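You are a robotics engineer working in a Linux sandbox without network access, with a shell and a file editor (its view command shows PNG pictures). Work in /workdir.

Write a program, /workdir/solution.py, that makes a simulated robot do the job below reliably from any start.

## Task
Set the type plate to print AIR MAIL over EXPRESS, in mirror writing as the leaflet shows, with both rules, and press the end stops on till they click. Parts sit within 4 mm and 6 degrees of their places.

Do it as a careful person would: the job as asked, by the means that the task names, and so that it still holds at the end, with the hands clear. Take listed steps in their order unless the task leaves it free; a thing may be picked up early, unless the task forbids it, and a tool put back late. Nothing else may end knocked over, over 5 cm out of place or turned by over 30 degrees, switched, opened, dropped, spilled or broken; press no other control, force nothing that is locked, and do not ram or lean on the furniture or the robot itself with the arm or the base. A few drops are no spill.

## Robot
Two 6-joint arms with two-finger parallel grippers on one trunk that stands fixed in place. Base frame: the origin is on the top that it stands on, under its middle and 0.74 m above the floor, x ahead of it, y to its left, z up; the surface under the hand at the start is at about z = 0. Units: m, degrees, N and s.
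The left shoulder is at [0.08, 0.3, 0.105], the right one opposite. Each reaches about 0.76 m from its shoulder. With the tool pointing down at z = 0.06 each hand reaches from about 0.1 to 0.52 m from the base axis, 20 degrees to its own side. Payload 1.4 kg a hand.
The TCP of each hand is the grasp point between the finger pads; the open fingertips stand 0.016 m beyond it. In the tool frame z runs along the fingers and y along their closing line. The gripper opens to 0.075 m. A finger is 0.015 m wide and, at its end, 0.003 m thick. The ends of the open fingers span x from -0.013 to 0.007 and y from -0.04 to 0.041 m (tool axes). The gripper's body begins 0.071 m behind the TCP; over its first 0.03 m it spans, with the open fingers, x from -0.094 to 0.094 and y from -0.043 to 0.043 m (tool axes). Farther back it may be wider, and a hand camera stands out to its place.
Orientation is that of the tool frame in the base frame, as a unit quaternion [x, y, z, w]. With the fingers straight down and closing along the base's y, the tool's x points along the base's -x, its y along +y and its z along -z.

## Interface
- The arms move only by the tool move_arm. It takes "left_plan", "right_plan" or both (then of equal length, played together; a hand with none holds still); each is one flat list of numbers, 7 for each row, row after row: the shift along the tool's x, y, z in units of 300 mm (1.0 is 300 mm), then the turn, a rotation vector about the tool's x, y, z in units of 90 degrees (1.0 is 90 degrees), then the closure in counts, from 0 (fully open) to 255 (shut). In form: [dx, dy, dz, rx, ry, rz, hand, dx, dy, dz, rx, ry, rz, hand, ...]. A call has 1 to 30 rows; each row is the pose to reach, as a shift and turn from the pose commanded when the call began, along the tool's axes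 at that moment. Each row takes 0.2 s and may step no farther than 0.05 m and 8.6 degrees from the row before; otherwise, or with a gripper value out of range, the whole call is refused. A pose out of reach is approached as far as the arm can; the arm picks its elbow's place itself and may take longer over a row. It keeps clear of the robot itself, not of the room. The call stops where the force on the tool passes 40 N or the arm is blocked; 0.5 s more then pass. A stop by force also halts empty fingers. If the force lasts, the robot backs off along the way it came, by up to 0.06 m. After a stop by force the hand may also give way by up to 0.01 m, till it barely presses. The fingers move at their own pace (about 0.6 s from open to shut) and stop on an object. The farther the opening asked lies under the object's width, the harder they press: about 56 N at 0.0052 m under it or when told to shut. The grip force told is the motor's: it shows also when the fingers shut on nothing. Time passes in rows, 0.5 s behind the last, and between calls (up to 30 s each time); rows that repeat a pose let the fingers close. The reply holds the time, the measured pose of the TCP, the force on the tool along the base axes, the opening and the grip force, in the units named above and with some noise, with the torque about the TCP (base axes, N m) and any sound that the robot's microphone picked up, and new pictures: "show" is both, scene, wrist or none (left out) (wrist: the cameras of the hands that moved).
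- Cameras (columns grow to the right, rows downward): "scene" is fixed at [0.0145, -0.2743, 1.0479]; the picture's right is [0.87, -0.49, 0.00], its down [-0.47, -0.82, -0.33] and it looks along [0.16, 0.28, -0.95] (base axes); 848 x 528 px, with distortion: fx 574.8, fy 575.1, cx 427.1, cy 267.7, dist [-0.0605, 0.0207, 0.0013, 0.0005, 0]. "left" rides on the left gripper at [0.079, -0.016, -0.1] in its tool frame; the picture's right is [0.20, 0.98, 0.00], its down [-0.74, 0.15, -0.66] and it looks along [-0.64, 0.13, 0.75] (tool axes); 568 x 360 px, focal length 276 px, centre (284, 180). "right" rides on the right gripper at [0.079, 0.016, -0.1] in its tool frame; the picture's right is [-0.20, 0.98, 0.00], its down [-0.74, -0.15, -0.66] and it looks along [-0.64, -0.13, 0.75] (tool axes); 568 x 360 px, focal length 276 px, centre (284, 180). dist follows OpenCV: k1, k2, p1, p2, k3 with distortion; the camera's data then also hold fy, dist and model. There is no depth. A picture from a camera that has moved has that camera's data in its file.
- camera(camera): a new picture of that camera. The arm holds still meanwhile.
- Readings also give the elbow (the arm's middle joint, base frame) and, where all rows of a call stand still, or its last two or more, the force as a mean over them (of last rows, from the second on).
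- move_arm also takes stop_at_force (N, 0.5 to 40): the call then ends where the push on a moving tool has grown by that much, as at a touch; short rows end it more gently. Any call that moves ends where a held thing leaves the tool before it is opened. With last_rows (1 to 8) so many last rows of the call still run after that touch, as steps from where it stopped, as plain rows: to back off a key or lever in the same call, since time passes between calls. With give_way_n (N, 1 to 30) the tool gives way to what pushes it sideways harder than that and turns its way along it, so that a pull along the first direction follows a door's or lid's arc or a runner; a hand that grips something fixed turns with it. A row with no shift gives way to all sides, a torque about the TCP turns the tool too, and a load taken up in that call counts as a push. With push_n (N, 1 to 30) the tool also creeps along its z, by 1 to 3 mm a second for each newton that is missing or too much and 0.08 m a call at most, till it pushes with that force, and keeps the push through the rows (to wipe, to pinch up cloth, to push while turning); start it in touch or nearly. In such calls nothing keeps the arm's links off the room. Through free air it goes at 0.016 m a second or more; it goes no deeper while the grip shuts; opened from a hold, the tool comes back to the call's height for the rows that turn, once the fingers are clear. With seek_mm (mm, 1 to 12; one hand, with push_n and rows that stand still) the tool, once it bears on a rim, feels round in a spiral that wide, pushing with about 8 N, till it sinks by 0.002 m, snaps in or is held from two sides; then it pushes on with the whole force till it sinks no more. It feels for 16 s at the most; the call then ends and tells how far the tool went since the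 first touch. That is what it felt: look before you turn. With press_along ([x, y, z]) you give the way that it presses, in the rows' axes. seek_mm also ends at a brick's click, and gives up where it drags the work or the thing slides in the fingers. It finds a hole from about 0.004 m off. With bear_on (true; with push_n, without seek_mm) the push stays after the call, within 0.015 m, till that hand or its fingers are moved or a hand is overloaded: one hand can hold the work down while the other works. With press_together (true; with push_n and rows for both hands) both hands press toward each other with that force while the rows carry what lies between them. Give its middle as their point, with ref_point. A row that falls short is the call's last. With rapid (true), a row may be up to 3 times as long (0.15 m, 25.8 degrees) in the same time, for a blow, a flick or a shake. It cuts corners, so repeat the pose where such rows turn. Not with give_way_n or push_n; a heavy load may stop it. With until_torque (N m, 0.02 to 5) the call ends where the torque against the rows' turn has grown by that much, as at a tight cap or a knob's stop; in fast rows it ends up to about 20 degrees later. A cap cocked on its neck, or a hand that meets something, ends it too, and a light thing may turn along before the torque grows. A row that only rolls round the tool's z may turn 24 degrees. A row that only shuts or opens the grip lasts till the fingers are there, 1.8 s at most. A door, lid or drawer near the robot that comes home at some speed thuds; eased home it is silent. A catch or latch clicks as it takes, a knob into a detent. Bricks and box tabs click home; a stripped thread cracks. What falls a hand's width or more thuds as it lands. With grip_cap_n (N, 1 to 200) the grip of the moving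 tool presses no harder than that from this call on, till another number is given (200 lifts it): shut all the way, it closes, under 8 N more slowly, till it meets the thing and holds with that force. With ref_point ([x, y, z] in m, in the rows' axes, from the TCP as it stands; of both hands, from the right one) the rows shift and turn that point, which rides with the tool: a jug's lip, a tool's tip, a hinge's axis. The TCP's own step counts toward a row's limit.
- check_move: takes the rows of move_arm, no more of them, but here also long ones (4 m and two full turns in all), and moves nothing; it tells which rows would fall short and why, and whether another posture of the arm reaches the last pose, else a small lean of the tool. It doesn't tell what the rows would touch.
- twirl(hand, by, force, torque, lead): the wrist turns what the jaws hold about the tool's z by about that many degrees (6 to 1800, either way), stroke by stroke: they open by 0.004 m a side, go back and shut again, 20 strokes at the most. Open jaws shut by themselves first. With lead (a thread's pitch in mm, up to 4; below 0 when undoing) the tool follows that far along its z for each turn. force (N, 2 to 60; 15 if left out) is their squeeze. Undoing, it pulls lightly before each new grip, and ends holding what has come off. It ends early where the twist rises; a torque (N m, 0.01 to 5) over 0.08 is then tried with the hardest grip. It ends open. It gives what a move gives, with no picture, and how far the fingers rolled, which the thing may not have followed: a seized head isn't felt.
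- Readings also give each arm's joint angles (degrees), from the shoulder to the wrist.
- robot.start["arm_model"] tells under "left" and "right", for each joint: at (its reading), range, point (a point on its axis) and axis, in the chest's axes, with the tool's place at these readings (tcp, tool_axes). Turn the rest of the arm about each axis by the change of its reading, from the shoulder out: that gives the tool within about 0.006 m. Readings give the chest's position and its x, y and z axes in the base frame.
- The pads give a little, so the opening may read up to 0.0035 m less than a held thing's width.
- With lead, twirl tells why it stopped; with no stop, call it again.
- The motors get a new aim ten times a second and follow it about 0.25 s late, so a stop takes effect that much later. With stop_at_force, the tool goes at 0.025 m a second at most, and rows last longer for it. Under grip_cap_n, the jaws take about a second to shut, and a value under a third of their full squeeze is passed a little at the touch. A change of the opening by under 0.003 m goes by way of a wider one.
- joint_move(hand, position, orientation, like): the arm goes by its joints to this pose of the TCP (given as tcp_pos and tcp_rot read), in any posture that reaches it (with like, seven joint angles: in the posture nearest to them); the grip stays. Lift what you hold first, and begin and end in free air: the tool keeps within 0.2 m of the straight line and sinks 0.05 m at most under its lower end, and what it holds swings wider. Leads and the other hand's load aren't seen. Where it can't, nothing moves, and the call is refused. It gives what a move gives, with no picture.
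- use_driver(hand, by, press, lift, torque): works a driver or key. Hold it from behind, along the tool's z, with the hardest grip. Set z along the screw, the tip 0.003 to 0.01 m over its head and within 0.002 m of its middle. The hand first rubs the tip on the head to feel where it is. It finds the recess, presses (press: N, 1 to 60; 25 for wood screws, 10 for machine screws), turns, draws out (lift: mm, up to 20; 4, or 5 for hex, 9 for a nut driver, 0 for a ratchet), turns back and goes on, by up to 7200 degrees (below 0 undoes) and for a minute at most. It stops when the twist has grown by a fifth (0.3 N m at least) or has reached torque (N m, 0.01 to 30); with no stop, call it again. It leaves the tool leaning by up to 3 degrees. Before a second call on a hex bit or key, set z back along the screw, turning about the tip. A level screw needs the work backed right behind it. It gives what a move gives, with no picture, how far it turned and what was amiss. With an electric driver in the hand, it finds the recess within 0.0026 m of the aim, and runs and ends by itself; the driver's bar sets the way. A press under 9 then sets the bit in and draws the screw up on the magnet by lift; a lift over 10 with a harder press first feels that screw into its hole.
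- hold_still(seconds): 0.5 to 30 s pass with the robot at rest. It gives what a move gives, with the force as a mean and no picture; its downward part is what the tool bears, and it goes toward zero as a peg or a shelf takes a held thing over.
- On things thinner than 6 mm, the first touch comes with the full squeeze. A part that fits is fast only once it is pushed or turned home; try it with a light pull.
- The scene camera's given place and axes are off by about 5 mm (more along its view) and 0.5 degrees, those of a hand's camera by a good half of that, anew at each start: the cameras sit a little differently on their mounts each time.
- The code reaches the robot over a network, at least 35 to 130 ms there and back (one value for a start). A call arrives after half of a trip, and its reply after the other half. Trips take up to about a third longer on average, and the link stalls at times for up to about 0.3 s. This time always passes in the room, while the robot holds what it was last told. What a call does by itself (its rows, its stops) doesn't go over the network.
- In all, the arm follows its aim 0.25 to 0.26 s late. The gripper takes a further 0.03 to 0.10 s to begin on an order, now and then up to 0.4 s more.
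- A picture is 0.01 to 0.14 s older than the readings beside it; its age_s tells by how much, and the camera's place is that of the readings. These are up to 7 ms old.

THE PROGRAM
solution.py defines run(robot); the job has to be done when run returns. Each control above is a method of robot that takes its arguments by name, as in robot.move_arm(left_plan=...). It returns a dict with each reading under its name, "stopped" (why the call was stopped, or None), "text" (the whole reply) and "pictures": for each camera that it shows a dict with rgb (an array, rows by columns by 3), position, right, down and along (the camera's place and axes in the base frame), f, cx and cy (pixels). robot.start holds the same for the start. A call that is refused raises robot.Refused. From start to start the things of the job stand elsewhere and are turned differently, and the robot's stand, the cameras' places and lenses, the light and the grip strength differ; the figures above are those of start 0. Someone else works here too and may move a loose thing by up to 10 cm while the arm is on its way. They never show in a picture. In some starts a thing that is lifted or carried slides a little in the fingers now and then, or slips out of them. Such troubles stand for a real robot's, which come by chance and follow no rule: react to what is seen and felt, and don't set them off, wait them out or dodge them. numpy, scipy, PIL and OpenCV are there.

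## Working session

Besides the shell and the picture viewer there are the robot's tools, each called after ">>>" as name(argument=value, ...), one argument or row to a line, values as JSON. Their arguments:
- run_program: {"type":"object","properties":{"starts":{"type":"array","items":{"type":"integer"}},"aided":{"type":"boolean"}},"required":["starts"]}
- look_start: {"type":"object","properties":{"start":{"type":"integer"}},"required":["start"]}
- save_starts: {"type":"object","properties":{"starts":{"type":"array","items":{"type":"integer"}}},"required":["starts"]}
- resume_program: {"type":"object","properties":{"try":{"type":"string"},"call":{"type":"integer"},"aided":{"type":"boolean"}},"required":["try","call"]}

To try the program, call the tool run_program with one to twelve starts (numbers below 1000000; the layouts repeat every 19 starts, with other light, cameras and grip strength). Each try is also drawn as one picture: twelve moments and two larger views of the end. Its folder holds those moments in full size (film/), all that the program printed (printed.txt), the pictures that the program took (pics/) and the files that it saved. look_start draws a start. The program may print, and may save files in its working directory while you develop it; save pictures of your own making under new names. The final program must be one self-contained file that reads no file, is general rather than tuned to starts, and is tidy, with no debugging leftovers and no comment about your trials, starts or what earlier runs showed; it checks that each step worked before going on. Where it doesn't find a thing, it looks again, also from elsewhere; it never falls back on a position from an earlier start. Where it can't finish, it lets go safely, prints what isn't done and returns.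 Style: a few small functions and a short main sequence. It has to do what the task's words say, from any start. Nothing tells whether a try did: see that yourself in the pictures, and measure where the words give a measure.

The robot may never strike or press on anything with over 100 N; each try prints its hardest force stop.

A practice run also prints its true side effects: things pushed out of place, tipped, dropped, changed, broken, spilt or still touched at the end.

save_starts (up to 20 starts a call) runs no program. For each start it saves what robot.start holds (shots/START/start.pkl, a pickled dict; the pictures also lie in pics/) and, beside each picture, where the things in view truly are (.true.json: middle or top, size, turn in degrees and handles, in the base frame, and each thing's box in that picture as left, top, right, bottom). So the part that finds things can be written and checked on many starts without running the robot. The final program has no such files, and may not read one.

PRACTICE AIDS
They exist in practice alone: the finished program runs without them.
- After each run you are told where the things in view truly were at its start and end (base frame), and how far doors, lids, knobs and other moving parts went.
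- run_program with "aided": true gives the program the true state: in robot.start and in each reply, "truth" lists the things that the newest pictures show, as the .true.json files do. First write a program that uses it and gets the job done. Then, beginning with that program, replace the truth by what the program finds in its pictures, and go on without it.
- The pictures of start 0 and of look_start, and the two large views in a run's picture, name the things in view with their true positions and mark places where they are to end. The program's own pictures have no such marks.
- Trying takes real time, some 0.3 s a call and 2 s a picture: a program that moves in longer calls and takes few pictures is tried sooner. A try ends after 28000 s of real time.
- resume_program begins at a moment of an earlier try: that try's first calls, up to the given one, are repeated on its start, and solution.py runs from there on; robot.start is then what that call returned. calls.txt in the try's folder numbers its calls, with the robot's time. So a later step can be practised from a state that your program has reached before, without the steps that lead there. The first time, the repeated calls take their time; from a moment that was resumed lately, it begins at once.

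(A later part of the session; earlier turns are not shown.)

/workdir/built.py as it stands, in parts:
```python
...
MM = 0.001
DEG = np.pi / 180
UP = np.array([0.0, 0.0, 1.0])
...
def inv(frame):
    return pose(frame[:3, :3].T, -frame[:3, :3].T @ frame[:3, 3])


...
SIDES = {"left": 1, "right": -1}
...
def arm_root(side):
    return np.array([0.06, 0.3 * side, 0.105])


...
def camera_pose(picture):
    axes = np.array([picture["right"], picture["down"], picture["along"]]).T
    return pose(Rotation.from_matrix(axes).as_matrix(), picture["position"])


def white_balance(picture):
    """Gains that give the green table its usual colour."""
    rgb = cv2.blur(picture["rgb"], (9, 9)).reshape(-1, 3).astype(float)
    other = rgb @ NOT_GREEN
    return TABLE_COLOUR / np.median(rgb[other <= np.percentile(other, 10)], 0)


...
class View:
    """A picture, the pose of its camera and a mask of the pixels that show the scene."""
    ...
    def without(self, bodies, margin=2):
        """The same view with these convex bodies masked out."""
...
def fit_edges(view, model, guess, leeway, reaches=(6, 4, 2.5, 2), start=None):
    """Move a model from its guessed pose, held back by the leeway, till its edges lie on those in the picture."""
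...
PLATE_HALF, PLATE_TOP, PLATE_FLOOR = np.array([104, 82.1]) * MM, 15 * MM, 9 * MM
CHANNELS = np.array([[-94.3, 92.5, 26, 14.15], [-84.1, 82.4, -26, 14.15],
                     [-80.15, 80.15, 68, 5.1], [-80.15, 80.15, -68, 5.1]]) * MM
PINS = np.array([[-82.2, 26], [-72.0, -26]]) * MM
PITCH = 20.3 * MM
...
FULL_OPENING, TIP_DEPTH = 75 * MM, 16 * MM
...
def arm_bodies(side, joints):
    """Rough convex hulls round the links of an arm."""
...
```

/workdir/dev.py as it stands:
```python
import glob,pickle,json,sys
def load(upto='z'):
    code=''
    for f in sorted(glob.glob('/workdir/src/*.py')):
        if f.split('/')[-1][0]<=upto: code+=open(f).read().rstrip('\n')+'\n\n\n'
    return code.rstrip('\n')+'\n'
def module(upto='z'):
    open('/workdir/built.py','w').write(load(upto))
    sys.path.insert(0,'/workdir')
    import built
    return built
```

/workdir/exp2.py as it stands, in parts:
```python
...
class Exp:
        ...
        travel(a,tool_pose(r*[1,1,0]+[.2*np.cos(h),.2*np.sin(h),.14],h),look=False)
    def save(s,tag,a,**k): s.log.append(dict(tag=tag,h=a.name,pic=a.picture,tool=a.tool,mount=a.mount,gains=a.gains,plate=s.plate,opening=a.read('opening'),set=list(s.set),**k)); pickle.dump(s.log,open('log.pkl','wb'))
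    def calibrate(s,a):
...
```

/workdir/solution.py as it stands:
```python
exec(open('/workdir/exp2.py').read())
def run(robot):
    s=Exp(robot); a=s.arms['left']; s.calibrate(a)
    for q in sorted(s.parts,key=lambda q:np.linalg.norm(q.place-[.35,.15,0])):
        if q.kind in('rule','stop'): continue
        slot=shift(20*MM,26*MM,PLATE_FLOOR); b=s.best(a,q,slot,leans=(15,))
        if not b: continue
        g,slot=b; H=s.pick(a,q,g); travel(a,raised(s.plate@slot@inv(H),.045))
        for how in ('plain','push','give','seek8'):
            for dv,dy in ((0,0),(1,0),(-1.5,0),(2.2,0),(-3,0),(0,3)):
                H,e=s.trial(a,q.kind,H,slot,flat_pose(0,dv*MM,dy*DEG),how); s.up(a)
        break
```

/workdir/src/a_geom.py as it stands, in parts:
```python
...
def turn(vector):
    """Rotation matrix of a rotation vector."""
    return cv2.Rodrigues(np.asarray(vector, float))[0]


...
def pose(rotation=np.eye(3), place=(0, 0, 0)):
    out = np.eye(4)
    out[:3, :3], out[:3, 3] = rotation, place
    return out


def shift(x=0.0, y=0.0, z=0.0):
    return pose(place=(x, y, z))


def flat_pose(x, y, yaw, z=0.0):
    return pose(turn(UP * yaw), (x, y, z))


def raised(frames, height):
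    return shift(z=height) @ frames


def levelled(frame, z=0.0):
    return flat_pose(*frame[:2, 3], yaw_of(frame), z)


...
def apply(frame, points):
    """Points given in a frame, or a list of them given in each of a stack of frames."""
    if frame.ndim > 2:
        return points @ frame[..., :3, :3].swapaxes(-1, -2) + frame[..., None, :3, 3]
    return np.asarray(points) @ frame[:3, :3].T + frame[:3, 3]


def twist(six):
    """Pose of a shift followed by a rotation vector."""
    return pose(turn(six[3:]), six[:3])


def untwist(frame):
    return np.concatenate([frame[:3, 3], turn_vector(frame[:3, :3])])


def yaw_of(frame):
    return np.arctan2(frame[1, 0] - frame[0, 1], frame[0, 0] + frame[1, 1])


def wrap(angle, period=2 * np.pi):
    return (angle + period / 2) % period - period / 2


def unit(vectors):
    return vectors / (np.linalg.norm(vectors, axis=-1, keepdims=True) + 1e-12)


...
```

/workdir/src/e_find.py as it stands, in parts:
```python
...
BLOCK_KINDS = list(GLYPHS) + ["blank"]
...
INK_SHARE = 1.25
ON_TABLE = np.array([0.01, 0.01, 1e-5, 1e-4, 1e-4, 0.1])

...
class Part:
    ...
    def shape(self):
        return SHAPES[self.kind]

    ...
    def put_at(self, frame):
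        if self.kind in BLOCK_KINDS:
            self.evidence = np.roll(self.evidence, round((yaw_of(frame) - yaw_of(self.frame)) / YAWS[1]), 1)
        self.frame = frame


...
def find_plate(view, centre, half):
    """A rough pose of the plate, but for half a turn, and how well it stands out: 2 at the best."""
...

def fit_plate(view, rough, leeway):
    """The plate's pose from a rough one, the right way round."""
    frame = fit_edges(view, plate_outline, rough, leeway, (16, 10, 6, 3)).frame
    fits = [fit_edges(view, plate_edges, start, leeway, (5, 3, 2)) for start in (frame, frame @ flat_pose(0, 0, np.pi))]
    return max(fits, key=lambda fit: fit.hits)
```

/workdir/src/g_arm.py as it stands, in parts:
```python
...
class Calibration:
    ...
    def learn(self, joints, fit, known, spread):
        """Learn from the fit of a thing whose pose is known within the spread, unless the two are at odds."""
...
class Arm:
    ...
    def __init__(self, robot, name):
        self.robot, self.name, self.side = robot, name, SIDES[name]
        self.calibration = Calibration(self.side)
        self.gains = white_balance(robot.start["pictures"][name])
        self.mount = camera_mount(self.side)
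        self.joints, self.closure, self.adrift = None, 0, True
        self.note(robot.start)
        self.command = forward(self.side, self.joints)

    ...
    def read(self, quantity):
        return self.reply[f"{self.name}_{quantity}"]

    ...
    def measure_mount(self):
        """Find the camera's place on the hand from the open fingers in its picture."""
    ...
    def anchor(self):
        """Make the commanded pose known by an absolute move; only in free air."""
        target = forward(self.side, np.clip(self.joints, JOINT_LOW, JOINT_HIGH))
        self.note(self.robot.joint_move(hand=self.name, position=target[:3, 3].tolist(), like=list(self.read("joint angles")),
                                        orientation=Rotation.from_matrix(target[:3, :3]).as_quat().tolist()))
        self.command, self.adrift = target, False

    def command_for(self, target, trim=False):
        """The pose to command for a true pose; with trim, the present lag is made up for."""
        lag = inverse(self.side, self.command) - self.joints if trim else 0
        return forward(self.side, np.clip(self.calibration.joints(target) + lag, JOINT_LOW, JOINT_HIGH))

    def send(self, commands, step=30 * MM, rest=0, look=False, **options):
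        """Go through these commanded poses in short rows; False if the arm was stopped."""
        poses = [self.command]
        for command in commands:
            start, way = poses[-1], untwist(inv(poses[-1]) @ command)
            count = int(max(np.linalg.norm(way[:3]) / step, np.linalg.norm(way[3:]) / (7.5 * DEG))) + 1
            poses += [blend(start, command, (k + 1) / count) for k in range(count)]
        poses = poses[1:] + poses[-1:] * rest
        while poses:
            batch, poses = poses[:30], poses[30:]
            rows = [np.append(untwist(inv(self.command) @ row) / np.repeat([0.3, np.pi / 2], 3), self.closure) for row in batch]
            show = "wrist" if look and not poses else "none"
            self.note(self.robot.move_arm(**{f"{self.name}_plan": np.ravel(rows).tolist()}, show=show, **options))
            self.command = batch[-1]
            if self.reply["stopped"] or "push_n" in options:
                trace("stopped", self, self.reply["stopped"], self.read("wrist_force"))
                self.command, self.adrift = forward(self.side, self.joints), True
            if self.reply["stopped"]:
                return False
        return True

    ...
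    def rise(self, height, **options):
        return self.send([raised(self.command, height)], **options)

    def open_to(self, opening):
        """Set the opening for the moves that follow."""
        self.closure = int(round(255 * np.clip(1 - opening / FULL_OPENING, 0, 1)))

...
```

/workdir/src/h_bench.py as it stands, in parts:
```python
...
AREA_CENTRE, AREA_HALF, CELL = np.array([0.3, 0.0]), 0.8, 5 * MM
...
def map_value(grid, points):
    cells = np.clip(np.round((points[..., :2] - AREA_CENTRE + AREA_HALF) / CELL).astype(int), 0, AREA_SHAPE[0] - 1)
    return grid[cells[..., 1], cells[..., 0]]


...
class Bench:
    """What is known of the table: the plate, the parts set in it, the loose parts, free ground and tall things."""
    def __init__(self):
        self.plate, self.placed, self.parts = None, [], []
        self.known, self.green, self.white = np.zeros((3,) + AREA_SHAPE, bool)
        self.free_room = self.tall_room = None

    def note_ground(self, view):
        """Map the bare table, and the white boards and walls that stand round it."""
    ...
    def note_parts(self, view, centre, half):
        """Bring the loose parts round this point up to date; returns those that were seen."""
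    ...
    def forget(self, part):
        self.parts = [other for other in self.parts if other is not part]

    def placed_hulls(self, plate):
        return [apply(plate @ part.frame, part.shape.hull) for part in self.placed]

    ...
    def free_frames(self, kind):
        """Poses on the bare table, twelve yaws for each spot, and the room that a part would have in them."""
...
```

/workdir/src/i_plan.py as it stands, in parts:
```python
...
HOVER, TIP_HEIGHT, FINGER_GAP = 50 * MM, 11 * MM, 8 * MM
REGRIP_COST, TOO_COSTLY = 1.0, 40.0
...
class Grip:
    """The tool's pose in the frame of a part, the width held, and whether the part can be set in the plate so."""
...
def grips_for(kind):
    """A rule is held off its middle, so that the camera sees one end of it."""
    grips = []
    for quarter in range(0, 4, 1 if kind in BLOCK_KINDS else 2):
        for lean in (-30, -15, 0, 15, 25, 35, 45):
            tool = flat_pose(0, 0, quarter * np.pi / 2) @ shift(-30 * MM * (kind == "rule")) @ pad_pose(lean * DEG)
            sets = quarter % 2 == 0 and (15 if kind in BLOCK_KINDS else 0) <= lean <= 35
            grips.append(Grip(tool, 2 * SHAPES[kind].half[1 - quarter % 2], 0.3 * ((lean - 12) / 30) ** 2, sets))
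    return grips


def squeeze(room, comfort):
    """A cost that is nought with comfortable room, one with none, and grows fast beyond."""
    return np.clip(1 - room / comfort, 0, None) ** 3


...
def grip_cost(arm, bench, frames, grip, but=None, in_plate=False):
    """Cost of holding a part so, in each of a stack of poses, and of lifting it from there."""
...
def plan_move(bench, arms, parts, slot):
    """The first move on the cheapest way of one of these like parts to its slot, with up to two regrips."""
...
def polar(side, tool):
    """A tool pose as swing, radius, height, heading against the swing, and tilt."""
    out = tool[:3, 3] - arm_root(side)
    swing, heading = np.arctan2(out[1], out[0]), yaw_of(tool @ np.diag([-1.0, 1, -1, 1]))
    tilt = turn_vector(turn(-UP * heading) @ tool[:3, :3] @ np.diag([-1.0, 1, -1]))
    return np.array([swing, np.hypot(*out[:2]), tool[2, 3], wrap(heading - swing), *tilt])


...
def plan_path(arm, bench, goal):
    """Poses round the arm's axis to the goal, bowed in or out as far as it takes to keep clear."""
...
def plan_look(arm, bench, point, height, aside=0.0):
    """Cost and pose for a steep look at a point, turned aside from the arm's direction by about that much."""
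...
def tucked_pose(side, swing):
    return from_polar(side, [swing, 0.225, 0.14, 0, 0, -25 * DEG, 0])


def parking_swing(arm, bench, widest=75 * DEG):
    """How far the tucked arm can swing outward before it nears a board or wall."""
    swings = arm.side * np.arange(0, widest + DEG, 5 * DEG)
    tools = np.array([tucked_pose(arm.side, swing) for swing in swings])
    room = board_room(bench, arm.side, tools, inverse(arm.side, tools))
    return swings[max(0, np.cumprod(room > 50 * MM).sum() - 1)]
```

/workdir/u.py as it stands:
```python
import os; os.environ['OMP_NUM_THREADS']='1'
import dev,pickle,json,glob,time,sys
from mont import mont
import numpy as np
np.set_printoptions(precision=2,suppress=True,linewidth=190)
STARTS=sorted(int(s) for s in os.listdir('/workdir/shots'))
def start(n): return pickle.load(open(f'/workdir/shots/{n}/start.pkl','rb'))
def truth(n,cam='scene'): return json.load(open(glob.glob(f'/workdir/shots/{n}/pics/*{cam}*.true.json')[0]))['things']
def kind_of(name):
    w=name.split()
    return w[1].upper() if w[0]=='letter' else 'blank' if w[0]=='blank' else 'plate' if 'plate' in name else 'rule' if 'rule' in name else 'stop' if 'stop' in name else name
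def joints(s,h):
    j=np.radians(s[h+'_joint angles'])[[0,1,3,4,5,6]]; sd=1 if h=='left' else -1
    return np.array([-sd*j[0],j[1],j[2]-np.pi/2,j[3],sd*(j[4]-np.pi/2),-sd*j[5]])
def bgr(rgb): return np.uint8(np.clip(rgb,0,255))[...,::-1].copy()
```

```bash
cd /workdir; python3 - <<'E'
s=open('src/e_find.py').read()
a=s.index('def fit_plate(')
s=s[:a]+'''def fit_plate(view, rough, leeway):
    """Fits of the plate from a rough pose: this way round, and turned by half a turn."""
    frame = fit_edges(view, plate_outline, rough, leeway, (16, 10, 6, 3)).frame
    return [fit_edges(view, plate_edges, start, leeway, (5, 3, 2)) for start in (frame, frame @ HALF_TURN)]
'''
s=s.replace("ON_TABLE = np","HALF_TURN = flat_pose(0, 0, np.pi)\nON_TABLE = np")
open('src/e_find.py','w').write(s)
s=open('src/i_plan.py').read()
s=s.replace('''    """A rule is held off its middle, so that the camera sees one end of it."""
    grips = []
''','''    """A rule is held off its middle so that the camera sees one end; a block, a little away from its neighbour."""
    grips = []
''')
s=s.replace('''            sets = quarter % 2''','''            tool = shift(-3 * MM * (kind in BLOCK_KINDS and quarter % 2 == 0)) @ tool
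            sets = quarter % 2''')
open('src/i_plan.py','w').write(s)
E
cat > src/j_hand.py <<'E'
# ---------------------------------------------------------------- looking, picking and setting

TRAVEL_HEIGHT = 75 * MM
IN_SIGHT = np.array([0.005] * 3 + [0.04] * 3)
EXACT = np.array([0.3 * MM] * 3 + [0.1 * DEG] * 3)


class Setback(Exception):
    """A step has not worked; the job goes on from a fresh look."""


class Setter(Arm):
    """An arm that looks at, picks, carries and sets parts."""

    def __init__(self, robot, name, bench):
        super().__init__(robot, name)
        self.bench = bench
        self.parked = self.calibrated = False
        self.held = self.hold = self.grasp = self.width = None

    def check(self, fine, trouble):
        if not fine:
            raise Setback(trouble)

    def travel(self, goal, look=True):
        self.parked = False
        if self.tool[2, 3] < TRAVEL_HEIGHT - 10 * MM:
            self.rise(TRAVEL_HEIGHT - self.tool[2, 3], step=15 * MM)
        if self.adrift:
            self.anchor()
        path = [self.command_for(tool) for tool in plan_path(self, self.bench, goal)]
        self.check(self.send(path, rest=2 * look, look=look), "the way is blocked")

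    def tuck(self, swing):
        """Draw the hand in toward the arm's axis and swing it there."""
        now = polar(self.side, self.tool)[0]
        self.travel(tucked_pose(self.side, np.clip(now * self.side, -50 * DEG, np.pi) * self.side), look=False)
        self.travel(tucked_pose(self.side, swing), look=False)

    def park(self):
        if not self.parked:
            self.tuck(parking_swing(self, self.bench))
            self.parked = True

    def look_at(self, point, height, aside=0.0):
        """Take a steep look at a point, if that is within reach."""
        cost, tool = plan_look(self, self.bench, point, height, aside)
        if cost < 3:
            self.travel(tool)
        return cost < 3

    def plate_view(self):
        held = [apply(self.tool @ self.hold, self.held.shape.hull)] if self.held else []
        return self.view().without(self.bench.placed_hulls(self.bench.plate) + held)

    def take_plate(self, fit):
        """Correct the arm's calibration, or else the map, by a fit of the plate; returns the plate as it is seen."""
        trace("plate", self, fit.hits, fit.share, untwist(inv(self.bench.plate) @ fit.frame))
        self.check(fit.hits > 25 and fit.share > 0.5, "the plate is not where it was")
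        seen = inv(self.tool) @ fit.frame
        self.calibration.learn(self.joints, fit, self.bench.plate, EXACT)
        self.bench.plate = levelled(self.tool @ seen)
        return self.tool @ seen

    def see_plate(self):
        return self.take_plate(fit_edges(self.plate_view(), plate_edges, self.bench.plate, IN_SIGHT / [1, 1, 1, 2, 2, 2], (7, 5, 3, 2)))

    def search_plate(self):
        """Find the plate anywhere near its place on the map, and weigh which way round it lies."""
        view, bench = self.view(), self.bench
        rough = find_plate(view, bench.plate[:3, 3], 0.25)[0]
        fits = fit_plate(view, nearest_half_turn(rough, bench.plate), 3 * IN_SIGHT)
        bench.way_round += 0 if bench.placed else fits[0].hits - fits[1].hits
        trace("way round", self, fits[0].hits, fits[1].hits)
        if bench.way_round < 0:
            bench.plate, bench.way_round, fits = bench.plate @ HALF_TURN, -bench.way_round, fits[::-1]
        self.take_plate(fits[0])

    def calibrate(self):
        """Learn the arm's errors from three looks at the plate."""
        for height, aside in ((0.11, 0), (0.09, 35 * DEG), (0.08, -35 * DEG)):
            if self.look_at(self.bench.plate[:3, 3], height, aside):
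                self.search_plate()
        self.calibrated = True

    def see_parts(self, point, half=0.13):
        """Bring the map up to date from the present picture; returns the parts seen."""
        seen = self.bench.note_parts(self.view(), point, half)
        for part in seen:
            part.seen_close |= unit(self.view().camera[:3, 3] - part.place)[2] > 0.6
        return seen

    def see_part(self, part, reaches):
        """Refine the pose of a part on the table, and learn from it how the hand stands to the table."""
        fit = fit_edges(self.view(), part.shape.edges, part.frame, IN_SIGHT, reaches)
        trace("part", self, part, fit.hits, fit.share, untwist(inv(part.frame) @ fit.frame))
        if fit.share < 0.55:
            return False
        seen = inv(self.tool) @ fit.frame
        self.calibration.learn(self.joints, fit, levelled(fit.frame), [0.01, 0.01, MM, DEG, DEG, 0.1])
        frame = fit_edges(self.view(), part.shape.edges, levelled(self.tool @ seen), ON_TABLE, (4, 3, 2)).frame
        part.frame = flat_pose(*frame[:2, 3], yaw_of(part.frame if part.kind == "stop" else frame))
        return True

    def see_held(self):
        """Follow the part in the fingers, also where it has slid."""
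        self.check(self.read("opening") > self.width - 5 * MM, "the part has slipped out")
        view, tool, edges = self.view(), self.tool, self.held.shape.edges
        along = np.abs(self.grasp[1, :3])
        leeway = np.concatenate([0.002 - 0.001 * along, 0.005 + 0.005 * along])
        fit = fit_edges(view, edges, tool @ self.grasp, leeway, (5, 3, 2), tool @ self.hold)
        if fit.share < 0.7:
            slides = itertools.product((-6 * MM, 0, 6 * MM), (0,), (-6 * MM, 0, 6 * MM), (0,), (-0.2, 0, 0.2), (0,))
            leeway = np.concatenate([0.005 - 0.004 * along, 0.01 + 0.1 * along])
            slid = max((fit_edges(view, edges, tool @ twist(np.array(slide)) @ self.hold, leeway) for slide in slides),
                       key=lambda other: other.hits)
            trace("slid", self, fit.hits, fit.share, slid.hits, slid.share, untwist(inv(tool @ self.grasp) @ slid.frame))
            if slid.hits > 1.2 * fit.hits:
                fit, self.grasp = slid, inv(tool) @ slid.frame
        self.hold = inv(tool) @ fit.frame
        trace("held", self, fit.hits, fit.share, untwist(inv(self.grasp) @ self.hold))
        self.check(fit.share > 0.4, "the part in the hand cannot be made out")

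    def approach(self, move):
        """Hover over a part and make sure that it is the one expected, lying as expected."""
        part, kind, part.frame = move.part, move.part.kind, move.frame
        self.open_to(FULL_OPENING)
        self.travel(raised(part.frame @ move.grip.tool, HOVER))
        self.see_parts(part.place)
        self.check(part in self.bench.parts and part.kind == kind, "the part is not the one expected")
        if not self.see_part(part, (10, 6, 4, 2)):
            self.bench.forget(part)
            raise Setback("the part is not where it was")
        change = untwist(inv(move.frame) @ part.frame)
        self.check(np.linalg.norm(change[:2]) < 20 * MM and abs(change[5]) < 12 * DEG, "the part lies otherwise")

    def pick(self, move):
        part, grip = move.part, move.grip
        part.failures.append((self, grip))
        self.approach(move)
        self.open_to(grip.width + 2 * FINGER_GAP)
        self.check(self.move(raised(part.frame @ grip.tool, 17 * MM), rest=2, look=True), "the way down is blocked")
        self.check(self.see_part(part, (8, 4, 3, 2)), "the part has moved")
        self.check(self.move(part.frame @ grip.tool, trim=True, step=8 * MM, rest=1), "the way down is blocked")
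        offset = inv(grip.tool) @ untwist_free(self.tool, part.frame, grip)
        self.grip(0)
        self.check(-3.5 * MM < self.read("opening") - grip.width < 2 * MM, "the grip has missed")
        self.held, self.width, self.hold, self.grasp = part, grip.width, offset, offset
        self.bench.forget(part)
        part.failures.pop()
        self.rise(HOVER, step=15 * MM, rest=1, look=True)
        self.see_held()

    def let_go(self):
        """Open a little, so as to touch no neighbour, and draw back."""
        self.grip(self.width + 9 * MM)
        part, self.held = self.held, None
        self.rise(HOVER - 10 * MM, step=12 * MM, rest=2, look=True)
        return part

    def put_down(self, spot):
        self.travel(raised(spot @ inv(self.hold), HOVER))
        self.see_held()
        self.move(raised(spot @ inv(self.hold), 8 * MM))
        self.move(raised(spot @ inv(self.hold), -3 * MM), step=4 * MM)
        self.see_held()
        self.held.put_at(levelled(self.tool @ self.hold))
        self.held.regrips += 1
        self.bench.parts.append(self.held)
        self.let_go()

    def miss(self, target):
        """The plate as it is seen, and how far the held part is from a pose on it."""
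        self.see_held()
        plate = self.see_plate()
        return plate, untwist(inv(plate @ target) @ self.tool @ self.hold)

    def aim(self, target, tolerance):
        """Bring the held part to a pose over the plate by sight."""
        self.move(raised(self.bench.plate @ target @ inv(self.hold), 6 * MM), rest=2, look=True)
        plate, miss = self.miss(target)
        for attempt in range(6):
            self.move(plate @ target @ inv(self.hold), trim=attempt > 0, rest=2, look=True)
            plate, miss = self.miss(target)
            trace("aim", self, miss)
            if (np.abs(miss) < tolerance).all():
                return

    def sink(self, slot):
        """Lower the held part into its channel; whether it is down."""
        gap = 4 * MM * (self.held.kind in BLOCK_KINDS)
        length = self.held.shape.half[0]
        self.aim(slot @ shift(-gap, 0, 9 * MM), [0.8 * MM + gap / 4, 0.8 * MM, 2 * MM, 0.03, 0.03, min(0.025, 0.6 * MM / length)])
        self.rise(-16 * MM, step=2 * MM, look=True)
        miss = self.miss(slot)[1]
        trace("sunk", self, miss, self.read("wrist_force"))
        return miss[2] + abs(miss[4]) * length < 3 * MM

    def close_up(self, slot):
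        """Slide the held block along its channel up to its neighbour."""
        for _ in range(3):
            plate, miss = self.miss(slot)
            trace("slide", self, miss, self.read("wrist_force"))
            if miss[0] > -0.7 * MM:
                return
            self.send([shift(*plate[:3, 0] * (0.7 * MM - miss[0])) @ self.command], step=2 * MM, rest=1, look=True)

    def press_on(self, slot):
        """Press the held end stop on to its pin; whether it clicked home."""
        self.aim(slot @ shift(z=14 * MM), [0.6 * MM, 0.6 * MM, 2 * MM, 0.03, 0.03, 1])
        self.rise(-18 * MM, step=2 * MM, look=True)
        trace("stop down", self, self.miss(slot)[1], self.read("wrist_force"), self.reply["text"][-200:])
        self.send([], rest=15, push_n=25, press_along=(self.tool[:3, :3].T @ -UP).tolist(), look=True)
        trace("stop pressed", self, self.miss(slot)[1], self.read("wrist_force"), self.reply["text"][-200:])
        return self.miss(slot)[1][2] < 2 * MM

    def set_in(self, slot):
        self.travel(raised(self.bench.plate @ slot @ inv(self.hold), HOVER - 5 * MM))
        self.miss(slot)
        seat = self.press_on if self.held.kind == "stop" else self.sink
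        for _ in range(4):
            if seat(slot):
                break
            self.rise(20 * MM, step=8 * MM)
        else:
            raise Setback("the part does not go in")
        if self.held.kind in BLOCK_KINDS:
            self.rise(4 * MM)
            self.close_up(slot)
        self.held.frame = slot
        self.bench.placed.append(self.let_go())
E
python3 - <<'E'
s=open('/workdir/src/j_hand.py').read()
s=s.replace("offset = inv(grip.tool) @ untwist_free(self.tool, part.frame, grip)","offset = between_pads(inv(self.tool) @ part.frame, inv(grip.tool))")
s=s.replace('''class Setter(Arm):''','''def nearest_half_turn(frame, like):
    return frame @ HALF_TURN if abs(wrap(yaw_of(frame) - yaw_of(like))) > np.pi / 2 else frame


def between_pads(seen, planned):
    """Pose of a part in the tool frame once the pads have centred and squared it."""
    change = untwist(seen @ inv(planned))
    frame = pose(turn(change[3:] * [0, 1, 0]) @ planned[:3, :3], seen[:3, 3])
    frame[1, 3] = planned[1, 3]
    return frame


class Setter(Arm):''')
open('/workdir/src/j_hand.py','w').write(s)
s=open('/workdir/src/h_bench.py').read()
s=s.replace("self.plate, self.placed, self.parts = None, [], []","self.plate, self.way_round, self.placed, self.parts = None, 0, [], []")
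open('/workdir/src/h_bench.py','w').write(s)
E
cat > src/k_job.py <<'E'
# ---------------------------------------------------------------- the job

def setting_order():
    """Each part with its pose on the plate, in the leaflet's order: the lines from the right, rules, end stops."""
    steps = []
    for line, (_, wall, middle, _) in zip((["A", "I", "R", "blank", "M", "A", "I", "L"], "EXPRESS"), CHANNELS):
        steps += [(kind, shift(wall - (k + 0.5) * PITCH, middle, PLATE_FLOOR)) for k, kind in enumerate(line)]
    steps += [("rule", shift(0, middle, PLATE_FLOOR)) for middle in CHANNELS[2:, 2]]
    return steps + [("stop", shift(*pin, PLATE_FLOOR)) for pin in PINS]


class Job:
    def __init__(self, robot):
        self.robot, self.bench = robot, Bench()
        self.arms = [Setter(robot, name, self.bench) for name in SIDES]

    def survey(self, picture=None):
        """Bring the map up to date from the fixed camera."""
        picture = picture or self.robot.camera(camera="scene")["pictures"]["scene"]
        arms = [body for arm in self.arms for body in arm_bodies(arm.side, arm.joints)]
        view = View(picture, camera_pose(picture), white_balance(picture)).without(arms)
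        rough, score = find_plate(view, AREA_CENTRE, 0.55)
        if score > 1.3:
            frame = fit_plate(view, rough, ON_TABLE)[0].frame
            old = self.bench.plate
            if old is None or not self.bench.way_round or np.linalg.norm((frame - old)[:3, 3]) > 12 * MM:
                self.bench.plate = frame if old is None else nearest_half_turn(frame, old)
        self.bench.note_ground(view)
        self.bench.note_parts(view, AREA_CENTRE, 0.65)
        trace("survey", self.bench, score)

    def prepare(self):
        """Move the arms out of the fixed camera's view, map the table and calibrate the arms."""
        self.survey(self.robot.start["pictures"]["scene"])
        for arm in self.arms:
            arm.measure_mount()
            arm.anchor()
            arm.move(tucked_pose(arm.side, arm.joints[0]))
        self.survey()
        for arm in self.arms:
            arm.park()
        self.survey()
        self.use(min(self.arms, key=lambda arm: np.linalg.norm(arm_root(arm.side) - self.bench.plate[:3, 3])))

    def use(self, arm):
        for other in self.arms:
            if other is not arm:
                other.park()
        if not arm.calibrated:
            arm.calibrate()
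        return arm

    def loose(self, kind):
        return [part for part in self.bench.parts if part.kind == kind]

    def search(self, kind):
        """Look for a part of this kind with the fixed camera, then with the hands."""
        for arm in self.arms:
            arm.park()
        self.survey()
        doubtful = [part for part in self.bench.parts if kind in BLOCK_KINDS and part.kind in BLOCK_KINDS and not part.seen_close]
        doubtful.sort(key=lambda part: -part.evidence[BLOCK_KINDS.index(kind)].max() / part.evidence.max())
        grid = np.mgrid[0.14:0.7:0.13, -0.52:0.53:0.13, 0:1].reshape(3, -1).T
        grid = sorted(grid[map_value(self.bench.tall_room, grid) > 0], key=lambda point: np.linalg.norm(point - self.bench.plate[:3, 3]))
        for point in [part.place for part in doubtful[:4]] + grid:
            if self.loose(kind):
                return
            arm = min(self.arms, key=lambda arm: plan_look(arm, self.bench, point, 0.09)[0])
            if self.use(arm).look_at(point, 0.09):
                arm.see_parts(point, 0.2)

    def recover(self, arm):
        """After a setback: empty the hand and take stock."""
        if arm.held and arm.read("opening") > arm.width - 5 * MM:
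            frames, room = self.bench.free_frames(arm.held.kind)
            grip = Grip(inv(arm.hold), arm.width, 0, False)
            cost = grip_cost(arm, self.bench, frames, grip) + 2 * squeeze(room - 15 * MM, 25 * MM)
            arm.put_down(frames.reshape(-1, 4, 4)[cost.argmin()])
        arm.held = None

    def place(self, kind, slot):
        """Bring a part of this kind into its slot; whether that worked."""
        for _ in range(8):
            if not self.loose(kind):
                self.search(kind)
            if not self.loose(kind):
                return False
            move = plan_move(self.bench, self.arms, self.loose(kind), slot)
            trace("move", move)
            if move.cost > TOO_COSTLY:
                return False
            try:
                arm = self.use(move.arm)
                arm.pick(move)
                if move.spot is None:
                    arm.set_in(slot)
                    return True
                arm.put_down(move.spot)
            except Setback as trouble:
                print(f"{kind}: {trouble}")
                self.recover(move.arm)
        return False


def run(robot):
    job = Job(robot)
    job.prepare()
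    steps = setting_order()
    while steps and job.place(*steps[0]):
        steps.pop(0)
    for arm in job.arms:
        arm.park()
    print("Not set: " + ", ".join(kind for kind, _ in steps) if steps else "The plate is set.")
E
cat > tracer.py <<'E'
import os as _os; _os.environ['OMP_NUM_THREADS']='1'
import pickle as _pk, time as _tm, numpy as _np
_np.set_printoptions(precision=1,suppress=True,linewidth=200)
_U=_np.r_[[1000]*3,[57.296]*3]; _log=open('log.pkl','wb'); _txt=open('trace.txt','w'); _n=[0]
def _f(x):
    if isinstance(x,_np.ndarray) and x.shape==(6,): return str(x*_U)
    if isinstance(x,_np.ndarray) and x.shape==(4,4): return f'({x[0,3]:.3f},{x[1,3]:.3f},{_np.degrees(yaw_of(x)):.0f})'
    if isinstance(x,float): return f'{x:.2f}'
    c=type(x).__name__
    if c=='Setter': return x.name[0].upper()+f" t={x.reply['time_s']:.1f}"
    if c=='Part': return x.kind+_f(x.frame)
    if c=='Bench': return f"plate {_f(x.plate)} "+' '.join(_f(p) for p in sorted(x.parts,key=lambda p:p.kind))
    if c=='Move': return f"{x.part.kind} cost {x.cost:.2f} {x.arm.name} {_f(x.frame)} lean {_np.degrees(_np.arccos(-x.grip.tool[2,2]))*_np.sign(x.grip.tool[2,0]*-1+1e-9):.0f} w {x.grip.width*1000:.0f} spot {_f(x.spot)}"
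    return str(x)
def trace(tag,*a):
    print(_n[0],tag,*[_f(x) for x in a],file=_txt,flush=True)
    e=dict(tag=tag,n=_n[0]); _n[0]+=1
    if a and type(a[0]).__name__=='Setter':
        s=a[0]; e.update(h=s.name,pic={k:v for k,v in s.picture.items() if k!='rgb'} if s.picture else None,tool=s.tool,mount=s.mount,gains=s.gains,plate=s.bench.plate,opening=s.read('opening'),set=[(p.kind,p.frame) for p in s.bench.placed],joints=s.joints,cal=s.calibration.state)
        if s.held: e.update(H=s.hold,kind=s.held.kind,grasp=s.grasp)
        for x in a:
            if type(x).__name__=='Part': e.update(frame=x.frame,kind=x.kind)
    if a and type(a[0]).__name__=='Bench': e.update(tall=_np.int16(a[0].tall_room*1000),free=_np.int16(a[0].free_room*1000),plate=a[0].plate,parts=[(p.kind,p.frame) for p in a[0].parts])
    _pk.dump(e,_log); _log.flush()
E
cat > build.py <<'E'
import dev,sys,re
code=dev.load()
if 'final' in sys.argv:
    code=open('/workdir/header.txt').read()+re.sub(r'(?m)^ *trace\(.*\n','',code)
else:
    code=open('/workdir/tracer.py').read()+code
open('/workdir/solution.py','w').write(code); compile(code,'s','exec'); print(len(code.split('\n')),'lines')
E
python3 build.py
cat > t23.py <<'E'
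from u import *
B=dev.module('z'); from built import *; import built
exec(open('tracer.py').read().replace("open('log.pkl','wb')","open('/dev/null','wb')").replace("open('trace.txt','w')","sys.stdout"))
built.trace=trace
class R: pass
for n in map(int,sys.argv[1:]):
    r=R(); r.start=start(n); j=Job(r); t=time.time(); j.survey(r.start['pictures']['scene']); print('survey',time.time()-t,[round(parking_swing(a,j.bench)/DEG) for a in j.arms])
    tp=truth(n)[0]; j.bench.plate=flat_pose(*tp['centre'][:2],tp['yaw']*DEG)
    for kind,slot in setting_order():
        if j.loose(kind):
            t=time.time(); m=plan_move(j.bench,j.arms,j.loose(kind),slot); print(_f(m),f'{time.time()-t:.1f}s'); j.bench.forget(m.part); m.part.frame=slot; j.bench.placed.append(m.part)
E
python3 t23.py 0 6
```

```text
1506 lines
0 survey plate (0.304,0.005,90) A(0.427,0.108,-45) A(0.413,0.279,-15) E(0.494,-0.067,25) I(0.325,-0.408,25) L(0.227,0.168,-140) M(0.184,0.052,35) N(0.366,-0.161,85) P(0.167,-0.113,130) R(0.263,0.239,-135) R(0.250,0.365,-60) S(0.219,-0.226,125) S(0.390,-0.226,25) T(0.300,-0.221,-85) X(0.446,0.021,150) rule(0.371,0.180,-12) stop(0.100,0.120,0) 1.9956396
survey 0.9046971797943115 [75, -75]
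A cost 0.01 left (0.413,0.279,-15) lean 15 w 28 spot None 0.1s
I cost 0.01 right (0.325,-0.408,-155) lean 15 w 28 spot None 0.1s
R cost 0.01 left (0.250,0.365,-60) lean 15 w 28 spot None 0.1s
M cost 1.06 left (0.184,0.052,35) lean 15 w 20 spot (0.165,-0.045,-60) 0.5s
A cost 0.01 left (0.427,0.108,-45) lean 15 w 28 spot None 0.1s
L cost 0.10 left (0.227,0.168,-140) lean 15 w 28 spot None 0.1s
E cost 1.15 right (0.494,-0.067,25) lean 15 w 28 spot (0.255,-0.450,-120) 0.5s
X cost 0.01 left (0.446,0.021,-30) lean 15 w 28 spot None 0.1s
P cost 1.06 right (0.167,-0.113,130) lean 15 w 20 spot (0.165,0.000,-120) 0.5s
R cost 0.35 right (0.263,0.239,-135) lean 35 w 28 spot None 0.1s
S cost 0.01 right (0.219,-0.226,125) lean 15 w 28 spot None 0.1s
S cost 0.01 right (0.390,-0.226,-155) lean 15 w 28 spot None 0.1s
rule cost 0.01 left (0.371,0.180,-12) lean 15 w 10 spot None 0.0s
stop cost 0.01 left (0.100,0.120,0) lean 15 w 20 spot None 0.1s
1 survey plate (0.404,-0.233,135) A(0.348,-0.069,-55) A(0.487,-0.056,140) E(0.213,-0.244,-10) E(0.606,-0.200,-35) I(0.599,-0.367,165) I(0.407,-0.061,155) L(0.148,-0.116,-65) M(0.530,-0.192,115) N(0.565,-0.307,130) P(0.284,-0.452,25) R(0.346,-0.382,25) R(0.198,-0.135,-120) S(0.541,-0.485,75) S(0.492,-0.392,70) T(0.560,-0.396,-45) X(0.290,0.076,115) blank(0.595,-0.559,75) rule(0.120,0.062,-17) rule(0.710,-0.268,-56) stop(0.532,-0.594,0) stop(0.278,-0.002,0) 1.9886693
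survey 0.7858750820159912 [75, -75]
A cost 0.01 right (0.348,-0.069,-55) lean 15 w 28 spot None 0.1s
I cost 0.01 right (0.407,-0.061,-25) lean 15 w 28 spot None 0.2s
R cost 0.01 right (0.346,-0.382,25) lean 15 w 28 spot None 0.1s
blank cost 1.41 right (0.595,-0.559,-105) lean 35 w 20 spot (0.255,-0.315,-150) 0.7s
M cost 1.06 right (0.530,-0.192,115) lean 15 w 20 spot (0.255,-0.315,30) 0.7s
A cost 1.08 right (0.487,-0.056,140) lean 15 w 20 spot (0.255,-0.315,30) 0.7s
I cost 0.14 right (0.599,-0.367,-15) lean 25 w 28 spot None 0.1s
L cost 1.06 right (0.148,-0.116,-65) lean 15 w 20 spot (0.255,-0.315,-60) 0.7s
E cost 0.35 right (0.606,-0.200,-35) lean 35 w 28 spot None 0.1s
X cost 0.01 right (0.290,0.076,115) lean 15 w 28 spot None 0.1s
P cost 0.01 right (0.284,-0.452,25) lean 15 w 28 spot None 0.1s
R cost 1.06 right (0.198,-0.135,-120) lean 15 w 20 spot (0.255,-0.315,-60) 0.7s
E cost 1.06 right (0.213,-0.244,-10) lean 15 w 20 spot (0.255,-0.315,-60) 0.8s
S cost 0.33 right (0.492,-0.392,70) lean 15 w 28 spot None 0.2s
S cost 1.17 right (0.541,-0.485,-105) lean 25 w 20 spot (0.255,-0.315,-150) 0.7s
rule cost 0.01 right (0.120,0.062,163) lean 15 w 10 spot None 0.1s
rule cost 1000.01 right (0.710,-0.268,-56) lean 15 w 10 spot None 0.3s
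stop cost 0.01 right (0.278,-0.002,0) lean 15 w 20 spot None 0.1s
stop cost 0.35 right (0.532,-0.594,0) lean 35 w 20 spot None 0.1s
```

>>> run_program(
  starts=[0],
)

```text
start 0: the program ran to its end; ended at 370 s after 185 calls; force stops 1, the hardest at 40 N; side effects: none; picture: runs/014_start0/film.png
truly, at the start (base frame, m): type plate middle [0.31, 0.0, 0.011], turned -90.0 degrees; letter a type block middle [0.433, 0.103, 0.012], turned -48.0 degrees; letter i type block middle [0.332, -0.412, 0.012], turned 22.0 degrees; letter r type block middle [0.269, 0.234, 0.012], turned -133.0 degrees; blank type block middle [0.427, -0.328, 0.01], turned 73.0 degrees; letter m type block middle [0.19, 0.047, 0.012], turned 34.0 degrees; letter a type block middle [0.419, 0.274, 0.012], turned -14.0 degrees; letter i type block middle [0.467, 0.351, 0.012], turned -58.0 degrees; letter l type block middle [0.232, 0.163, 0.012], turned -139.0 degrees; letter e type block middle [0.382, -0.359, 0.012], turned -10.0 degrees; letter x type block middle [0.453, 0.017, 0.012], turned 150.0 degrees; letter p type block middle [0.173, -0.117, 0.012], turned 129.0 degrees; letter r type block middle [0.255, 0.359, 0.012], turned -62.0 degrees; letter e type block middle [0.501, -0.072, 0.012], turned 25.0 degrees; letter s type block middle [0.225, -0.23, 0.012], turned 123.0 degrees; letter s type block middle [0.397, -0.23, 0.012], turned 25.0 degrees
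truly, at the end (base frame, m): type plate middle [0.32, -0.017, 0.011], turned -90.0 degrees; letter a type block middle [0.346, -0.1, 0.021], turned -90.0 degrees; letter i type block middle [0.346, -0.079, 0.021], turned 90.0 degrees; letter r type block middle [0.269, 0.234, 0.012], turned -133.0 degrees; blank type block middle [0.427, -0.328, 0.01], turned 73.0 degrees; letter m type block middle [0.19, 0.047, 0.012], turned 34.0 degrees; letter a type block middle [0.419, 0.274, 0.012], turned -14.0 degrees; letter i type block middle [0.467, 0.351, 0.012], turned -58.0 degrees; letter l type block middle [0.232, 0.163, 0.012], turned -139.0 degrees; letter e type block middle [0.382, -0.359, 0.012], turned -10.0 degrees; letter x type block middle [0.453, 0.017, 0.012], turned 150.0 degrees; letter p type block middle [0.173, -0.117, 0.012], turned 129.0 degrees; letter r type block middle [0.132, 0.536, 0.012], turned 0.0 degrees; letter e type block middle [0.501, -0.072, 0.012], turned 25.0 degrees; letter s type block middle [0.225, -0.23, 0.012], turned 123.0 degrees; letter s type block middle [0.397, -0.23, 0.012], turned 25.0 degrees
R: the plate is not where it was
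R: the plate is not where it was
R: the plate is not where it was
R: the plate is not where it was
R: the plate is not where it was
R: the plate is not where it was
R: the plate is not where it was
R: the plate is not where it was
Not set: R, blank, M, A, I, L, E, X, P, R, E, S, S, rule, rule, stop, stop
```

```bash
cd /workdir; head -90 runs/014_start0/trace.txt | cut -c1-220
```

```text
0 survey plate (0.304,0.005,90) A(0.427,0.108,-45) A(0.413,0.279,-15) E(0.494,-0.067,25) I(0.325,-0.408,25) L(0.227,0.168,-140) M(0.184,0.052,35) N(0.366,-0.161,85) P(0.167,-0.113,130) R(0.263,0.239,-135) R(0.250,0.365,-
1 survey plate (0.304,0.005,90) A(0.427,0.107,-50) A(0.413,0.279,-15) E(0.494,-0.067,25) I(0.325,-0.408,25) I(0.461,0.356,125) L(0.227,0.168,-140) M(0.184,0.052,35) N(0.366,-0.161,85) P(0.167,-0.113,130) R(0.263,0.239,-1
2 survey plate (0.305,0.005,90) A(0.427,0.107,-50) A(0.413,0.279,-15) E(0.494,-0.067,25) E(0.375,-0.355,-10) I(0.325,-0.408,25) I(0.461,0.356,125) L(0.227,0.168,-140) M(0.184,0.052,35) N(0.366,-0.161,85) P(0.167,-0.113,1
3 way round L t=21.5 105 125
4 plate L t=21.5 125 0.99 [ 6.7  2.8 -0.8 -0.2  0.1 -0.9]
5 way round L t=23.4 136 110
6 plate L t=23.4 136 1.00 [-0.6 -0.1 -0.1  0.   0.  -0.1]
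7 way round L t=26.3 86 75
8 plate L t=26.3 86 1.00 [ 0.3 -0.5  0.3 -0.2 -0.3 -0. ]
9 move A cost 0.01 left (0.427,0.107,-50) lean 15 w 28 spot None
10 part L t=29.1 A(0.426,0.112,-45) 51 0.98 [-1.  -0.7  1.8  0.8 -0.9 -1.8]
11 part L t=30.6 A(0.424,0.112,-47) 54 1.00 [ 0.8 -0.5 -1.5 -0.1 -0.8 -0.6]
12 held L t=35.0 25 0.83 [ 1.5 -0.5 -1.9 -0.1 -0.2  0. ]
13 held L t=38.0 26 0.84 [ 1.5 -0.6 -2.  -0.1 -0.2  0. ]
14 plate L t=38.0 54 0.98 [ 0.6  0.3  0.9 -0.2 -0.3  0.1]
15 held L t=39.3 25 0.83 [ 1.4 -0.5 -1.9 -0.1 -0.1  0.1]
16 plate L t=39.3 62 1.00 [-0.5  0.8  0.  -0.3 -0.3  0.1]
17 held L t=40.5 22 0.73 [ 1.2 -0.4 -1.7 -0.  -0.1  0. ]
18 plate L t=40.5 62 0.98 [-0.1  0.  -0.4 -0.1 -0.1  0. ]
19 aim L t=40.5 [-0.3 -1.4 -1.6 -0.   0.7  0.1]
20 held L t=41.7 22 0.76 [ 1.4 -0.6 -1.8 -0.1 -0.1  0. ]
21 plate L t=41.7 60 1.00 [ 0.2 -0.5  0.1 -0.1 -0.1  0. ]
22 aim L t=41.7 [-0.4  0.2  0.6 -0.  -0.3 -0.3]
23 held L t=44.2 24 0.80 [ 1.9 -0.4 -2.2 -0.1 -0.2  0. ]
24 plate L t=44.2 65 0.98 [-0.3  0.  -0.4 -0.1  0.   0.1]
25 sunk L t=44.2 [-2.9 -0.4  2.2  0.3 -1.2 -0.4] [-0.3, -0.1, -1.3]
26 held L t=45.0 23 0.74 [ 2.2 -0.1 -2.5 -0.  -0.2  0. ]
27 plate L t=45.0 64 0.97 [-0.6  0.4 -0.4  0.   0.1  0.1]
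28 slide L t=45.0 [-2.8  0.1  0.1  0.2 -0.9 -0.4] [-0.9, 1.5, -1.7]
29 held L t=46.3 23 0.74 [ 1.9 -0.2 -2.2 -0.  -0.2  0. ]
30 plate L t=46.3 64 1.00 [ 0.9 -0.8  0.3 -0.1 -0.1 -0.1]
31 slide L t=46.3 [-2.4  0.4  0.5 -0.1 -0.6 -0.4] [-0.5, 1.6, -0.2]
32 held L t=47.5 23 0.74 [ 1.9 -0.2 -2.2 -0.  -0.2  0. ]
33 plate L t=47.5 61 0.98 [ 0.5 -0.5 -0.2 -0.1 -0.1 -0.2]
34 slide L t=47.5 [-1.2  0.4  0.3 -0.3 -0.3 -0.1] [-1.3, 2.0, 1.2]
35 move I cost 0.01 right (0.325,-0.408,-155) lean 15 w 28 spot None
36 way round R t=68.1 121 105
37 plate R t=68.1 121 0.98 [20.2  6.  -5.3 -1.8 -3.   1.6]
38 way round R t=70.4 81 73
39 plate R t=70.4 81 0.94 [ 1.2  0.9  1.  -0.4  0.2 -0. ]
40 way round R t=73.3 124 107
41 plate R t=73.3 124 0.93 [-0.1  0.8  0.1  0.2 -0.1 -0.2]
42 part R t=78.0 I(0.326,-0.408,-155) 49 0.91 [-0.6 -0.7 -0.7 -1.8 -0.1 -0.6]
43 part R t=79.5 I(0.326,-0.408,-156) 52 0.96 [-1.2 -0.6 -1.2 -1.7  0.5  0.3]
44 held R t=83.9 26 0.93 [-1.   0.  -0.5 -0.1 -0.  -0. ]
45 held R t=87.7 26 0.93 [-1.6  0.  -1.  -0.1 -0.  -0. ]
46 plate R t=87.7 62 0.87 [ 0.2  0.1  0.4 -0.3  0.1  0.2]
47 slid R t=89.0 19 0.68 23 0.82 [-5.2  1.  -3.7 -0.2  0.8 -0. ]
48 held R t=89.0 23 0.82 [0. 0. 0. 0. 0. 0.]
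49 plate R t=89.0 71 0.87 [-0.6 -0.7 -0.1 -0.2  0.   0.1]
50 slid R t=90.3 15 0.54 20 0.69 [ 6.6 -1.7  4.6  0.  -3.  -0.1]
51 held R t=90.3 20 0.69 [0. 0. 0. 0. 0. 0.]
52 plate R t=90.3 71 0.87 [ 0.1  0.1 -0.1 -0.1 -0.   0. ]
53 aim R t=90.3 [ 5.8 -1.   4.7 -0.2 -2.5 -0.3]
54 slid R t=91.7 15 0.52 18 0.64 [-13.7  -0.2  -8.9  -0.    4.3   0.1]
55 held R t=91.7 15 0.52 [-0.1 -0.1 -0.  -0.   0.   0. ]
56 plate R t=91.7 76 0.89 [-0.1  0.5  0.1 -0.1  0.  -0.1]
57 aim R t=91.7 [ 1.5 -1.  -3.3  0.1 -0.9  0.2]
58 held R t=93.1 21 0.72 [-0.6  0.2 -0.4  0.   0.1 -0. ]
59 plate R t=93.1 78 0.91 [ 0.7  0.4  0.1 -0.1  0.1 -0.2]
60 aim R t=93.1 [-1.6 -1.6 -1.7 -0.2  0.   0.3]
61 slid R t=94.3 19 0.66 20 0.69 [-0.9 -0.  -0.5 -0.1  0.2  0.2]
62 held R t=94.3 19 0.66 [-0.3 -0.1 -0.2  0.   0.1  0. ]
63 plate R t=94.3 75 0.88 [ 0.3  0.2  0.1 -0.1  0.1 -0. ]
64 aim R t=94.3 [ 0.5 -0.7 -0.6 -0.2 -0.1  0.2]
65 slid R t=96.8 17 0.59 17 0.57 [10.6 -0.1  7.1 -0.1 -4.4  0.1]
66 held R t=96.8 17 0.59 [-0.5 -0.1 -0.3 -0.  -0.1  0. ]
67 plate R t=96.8 78 0.89 [-0.5 -0.1 -0.3 -0.1 -0.   0. ]
68 sunk R t=96.8 [-4.2 -0.4 -0.1  0.1  0.3  0.2] [-1.3, -1.1, 2.7]
69 slid R t=97.8 18 0.62 19 0.66 [-5.7 -0.5 -3.8  0.1  0.8  0. ]
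70 held R t=97.8 18 0.62 [-1.  -0.2 -0.6  0.  -0.   0. ]
71 plate R t=97.8 79 0.90 [ 0.2 -0.3  0.4  0.  -0.1  0. ]
72 slide R t=97.8 [-4.3 -0.6 -0.3  0.1  0.3  0.2] [-0.4, -1.1, -1.0]
73 slid R t=99.5 16 0.55 22 0.54 [ 13.2  -0.6  -8.2  -0.2 -16.3  -0.1]
74 held R t=99.5 22 0.54 [0. 0. 0. 0. 0. 0.]
75 plate R t=99.5 77 0.90 [ 0.3  0.5 -0.2 -0.  -0.  -0.1]
76 slide R t=99.5 [ 11.4  -0.9  -8.   -0.4 -15.8   0.1] [-0.2, 1.1, -0.3]
77 move R cost 0.01 left (0.250,0.365,-60) lean 15 w 28 spot None
78 part L t=115.7 R(0.248,0.367,-65) 53 0.91 [-1.4  0.2  0.9  0.2  0.2  1.5]
79 part L t=117.1 R(0.247,0.368,-63) 51 0.94 [-0.7 -0.3  0.3 -0.7 -0.3 -0.2]
80 held L t=121.5 23 0.85 [ 0.4 -0.1 -1.4 -0.   0.1  0. ]
81 slid L t=126.6 15 0.56 19 0.68 [ 0.9 -0.  -2.5 -0.2  2.   0.1]
82 held L t=126.6 19 0.68 [0. 0. 0. 0. 0. 0.]
83 plate L t=126.6 63 0.95 [-0.3 -1.  -0.2  0.   0.2 -0.2]
84 held L t=128.2 22 0.79 [-0.5 -0.   0.4 -0.  -0.1  0. ]
85 plate L t=128.2 79 0.98 [-0.5  0.5 -0.1 -0.2 -0.1  0.2]
86 held L t=129.5 23 0.82 [-0.5 -0.1  0.4 -0.  -0.1  0. ]
87 plate L t=129.5 79 0.98 [-0.2 -0.  -0.2 -0.2 -0.   0.1]
88 aim L t=129.5 [ 2.3 -0.8  9.5  0.5 -0.1 -0.2]
89 held L t=130.9 21 0.75 [-0.8 -0.1  0.7 -0.1 -0.1  0.1]
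```

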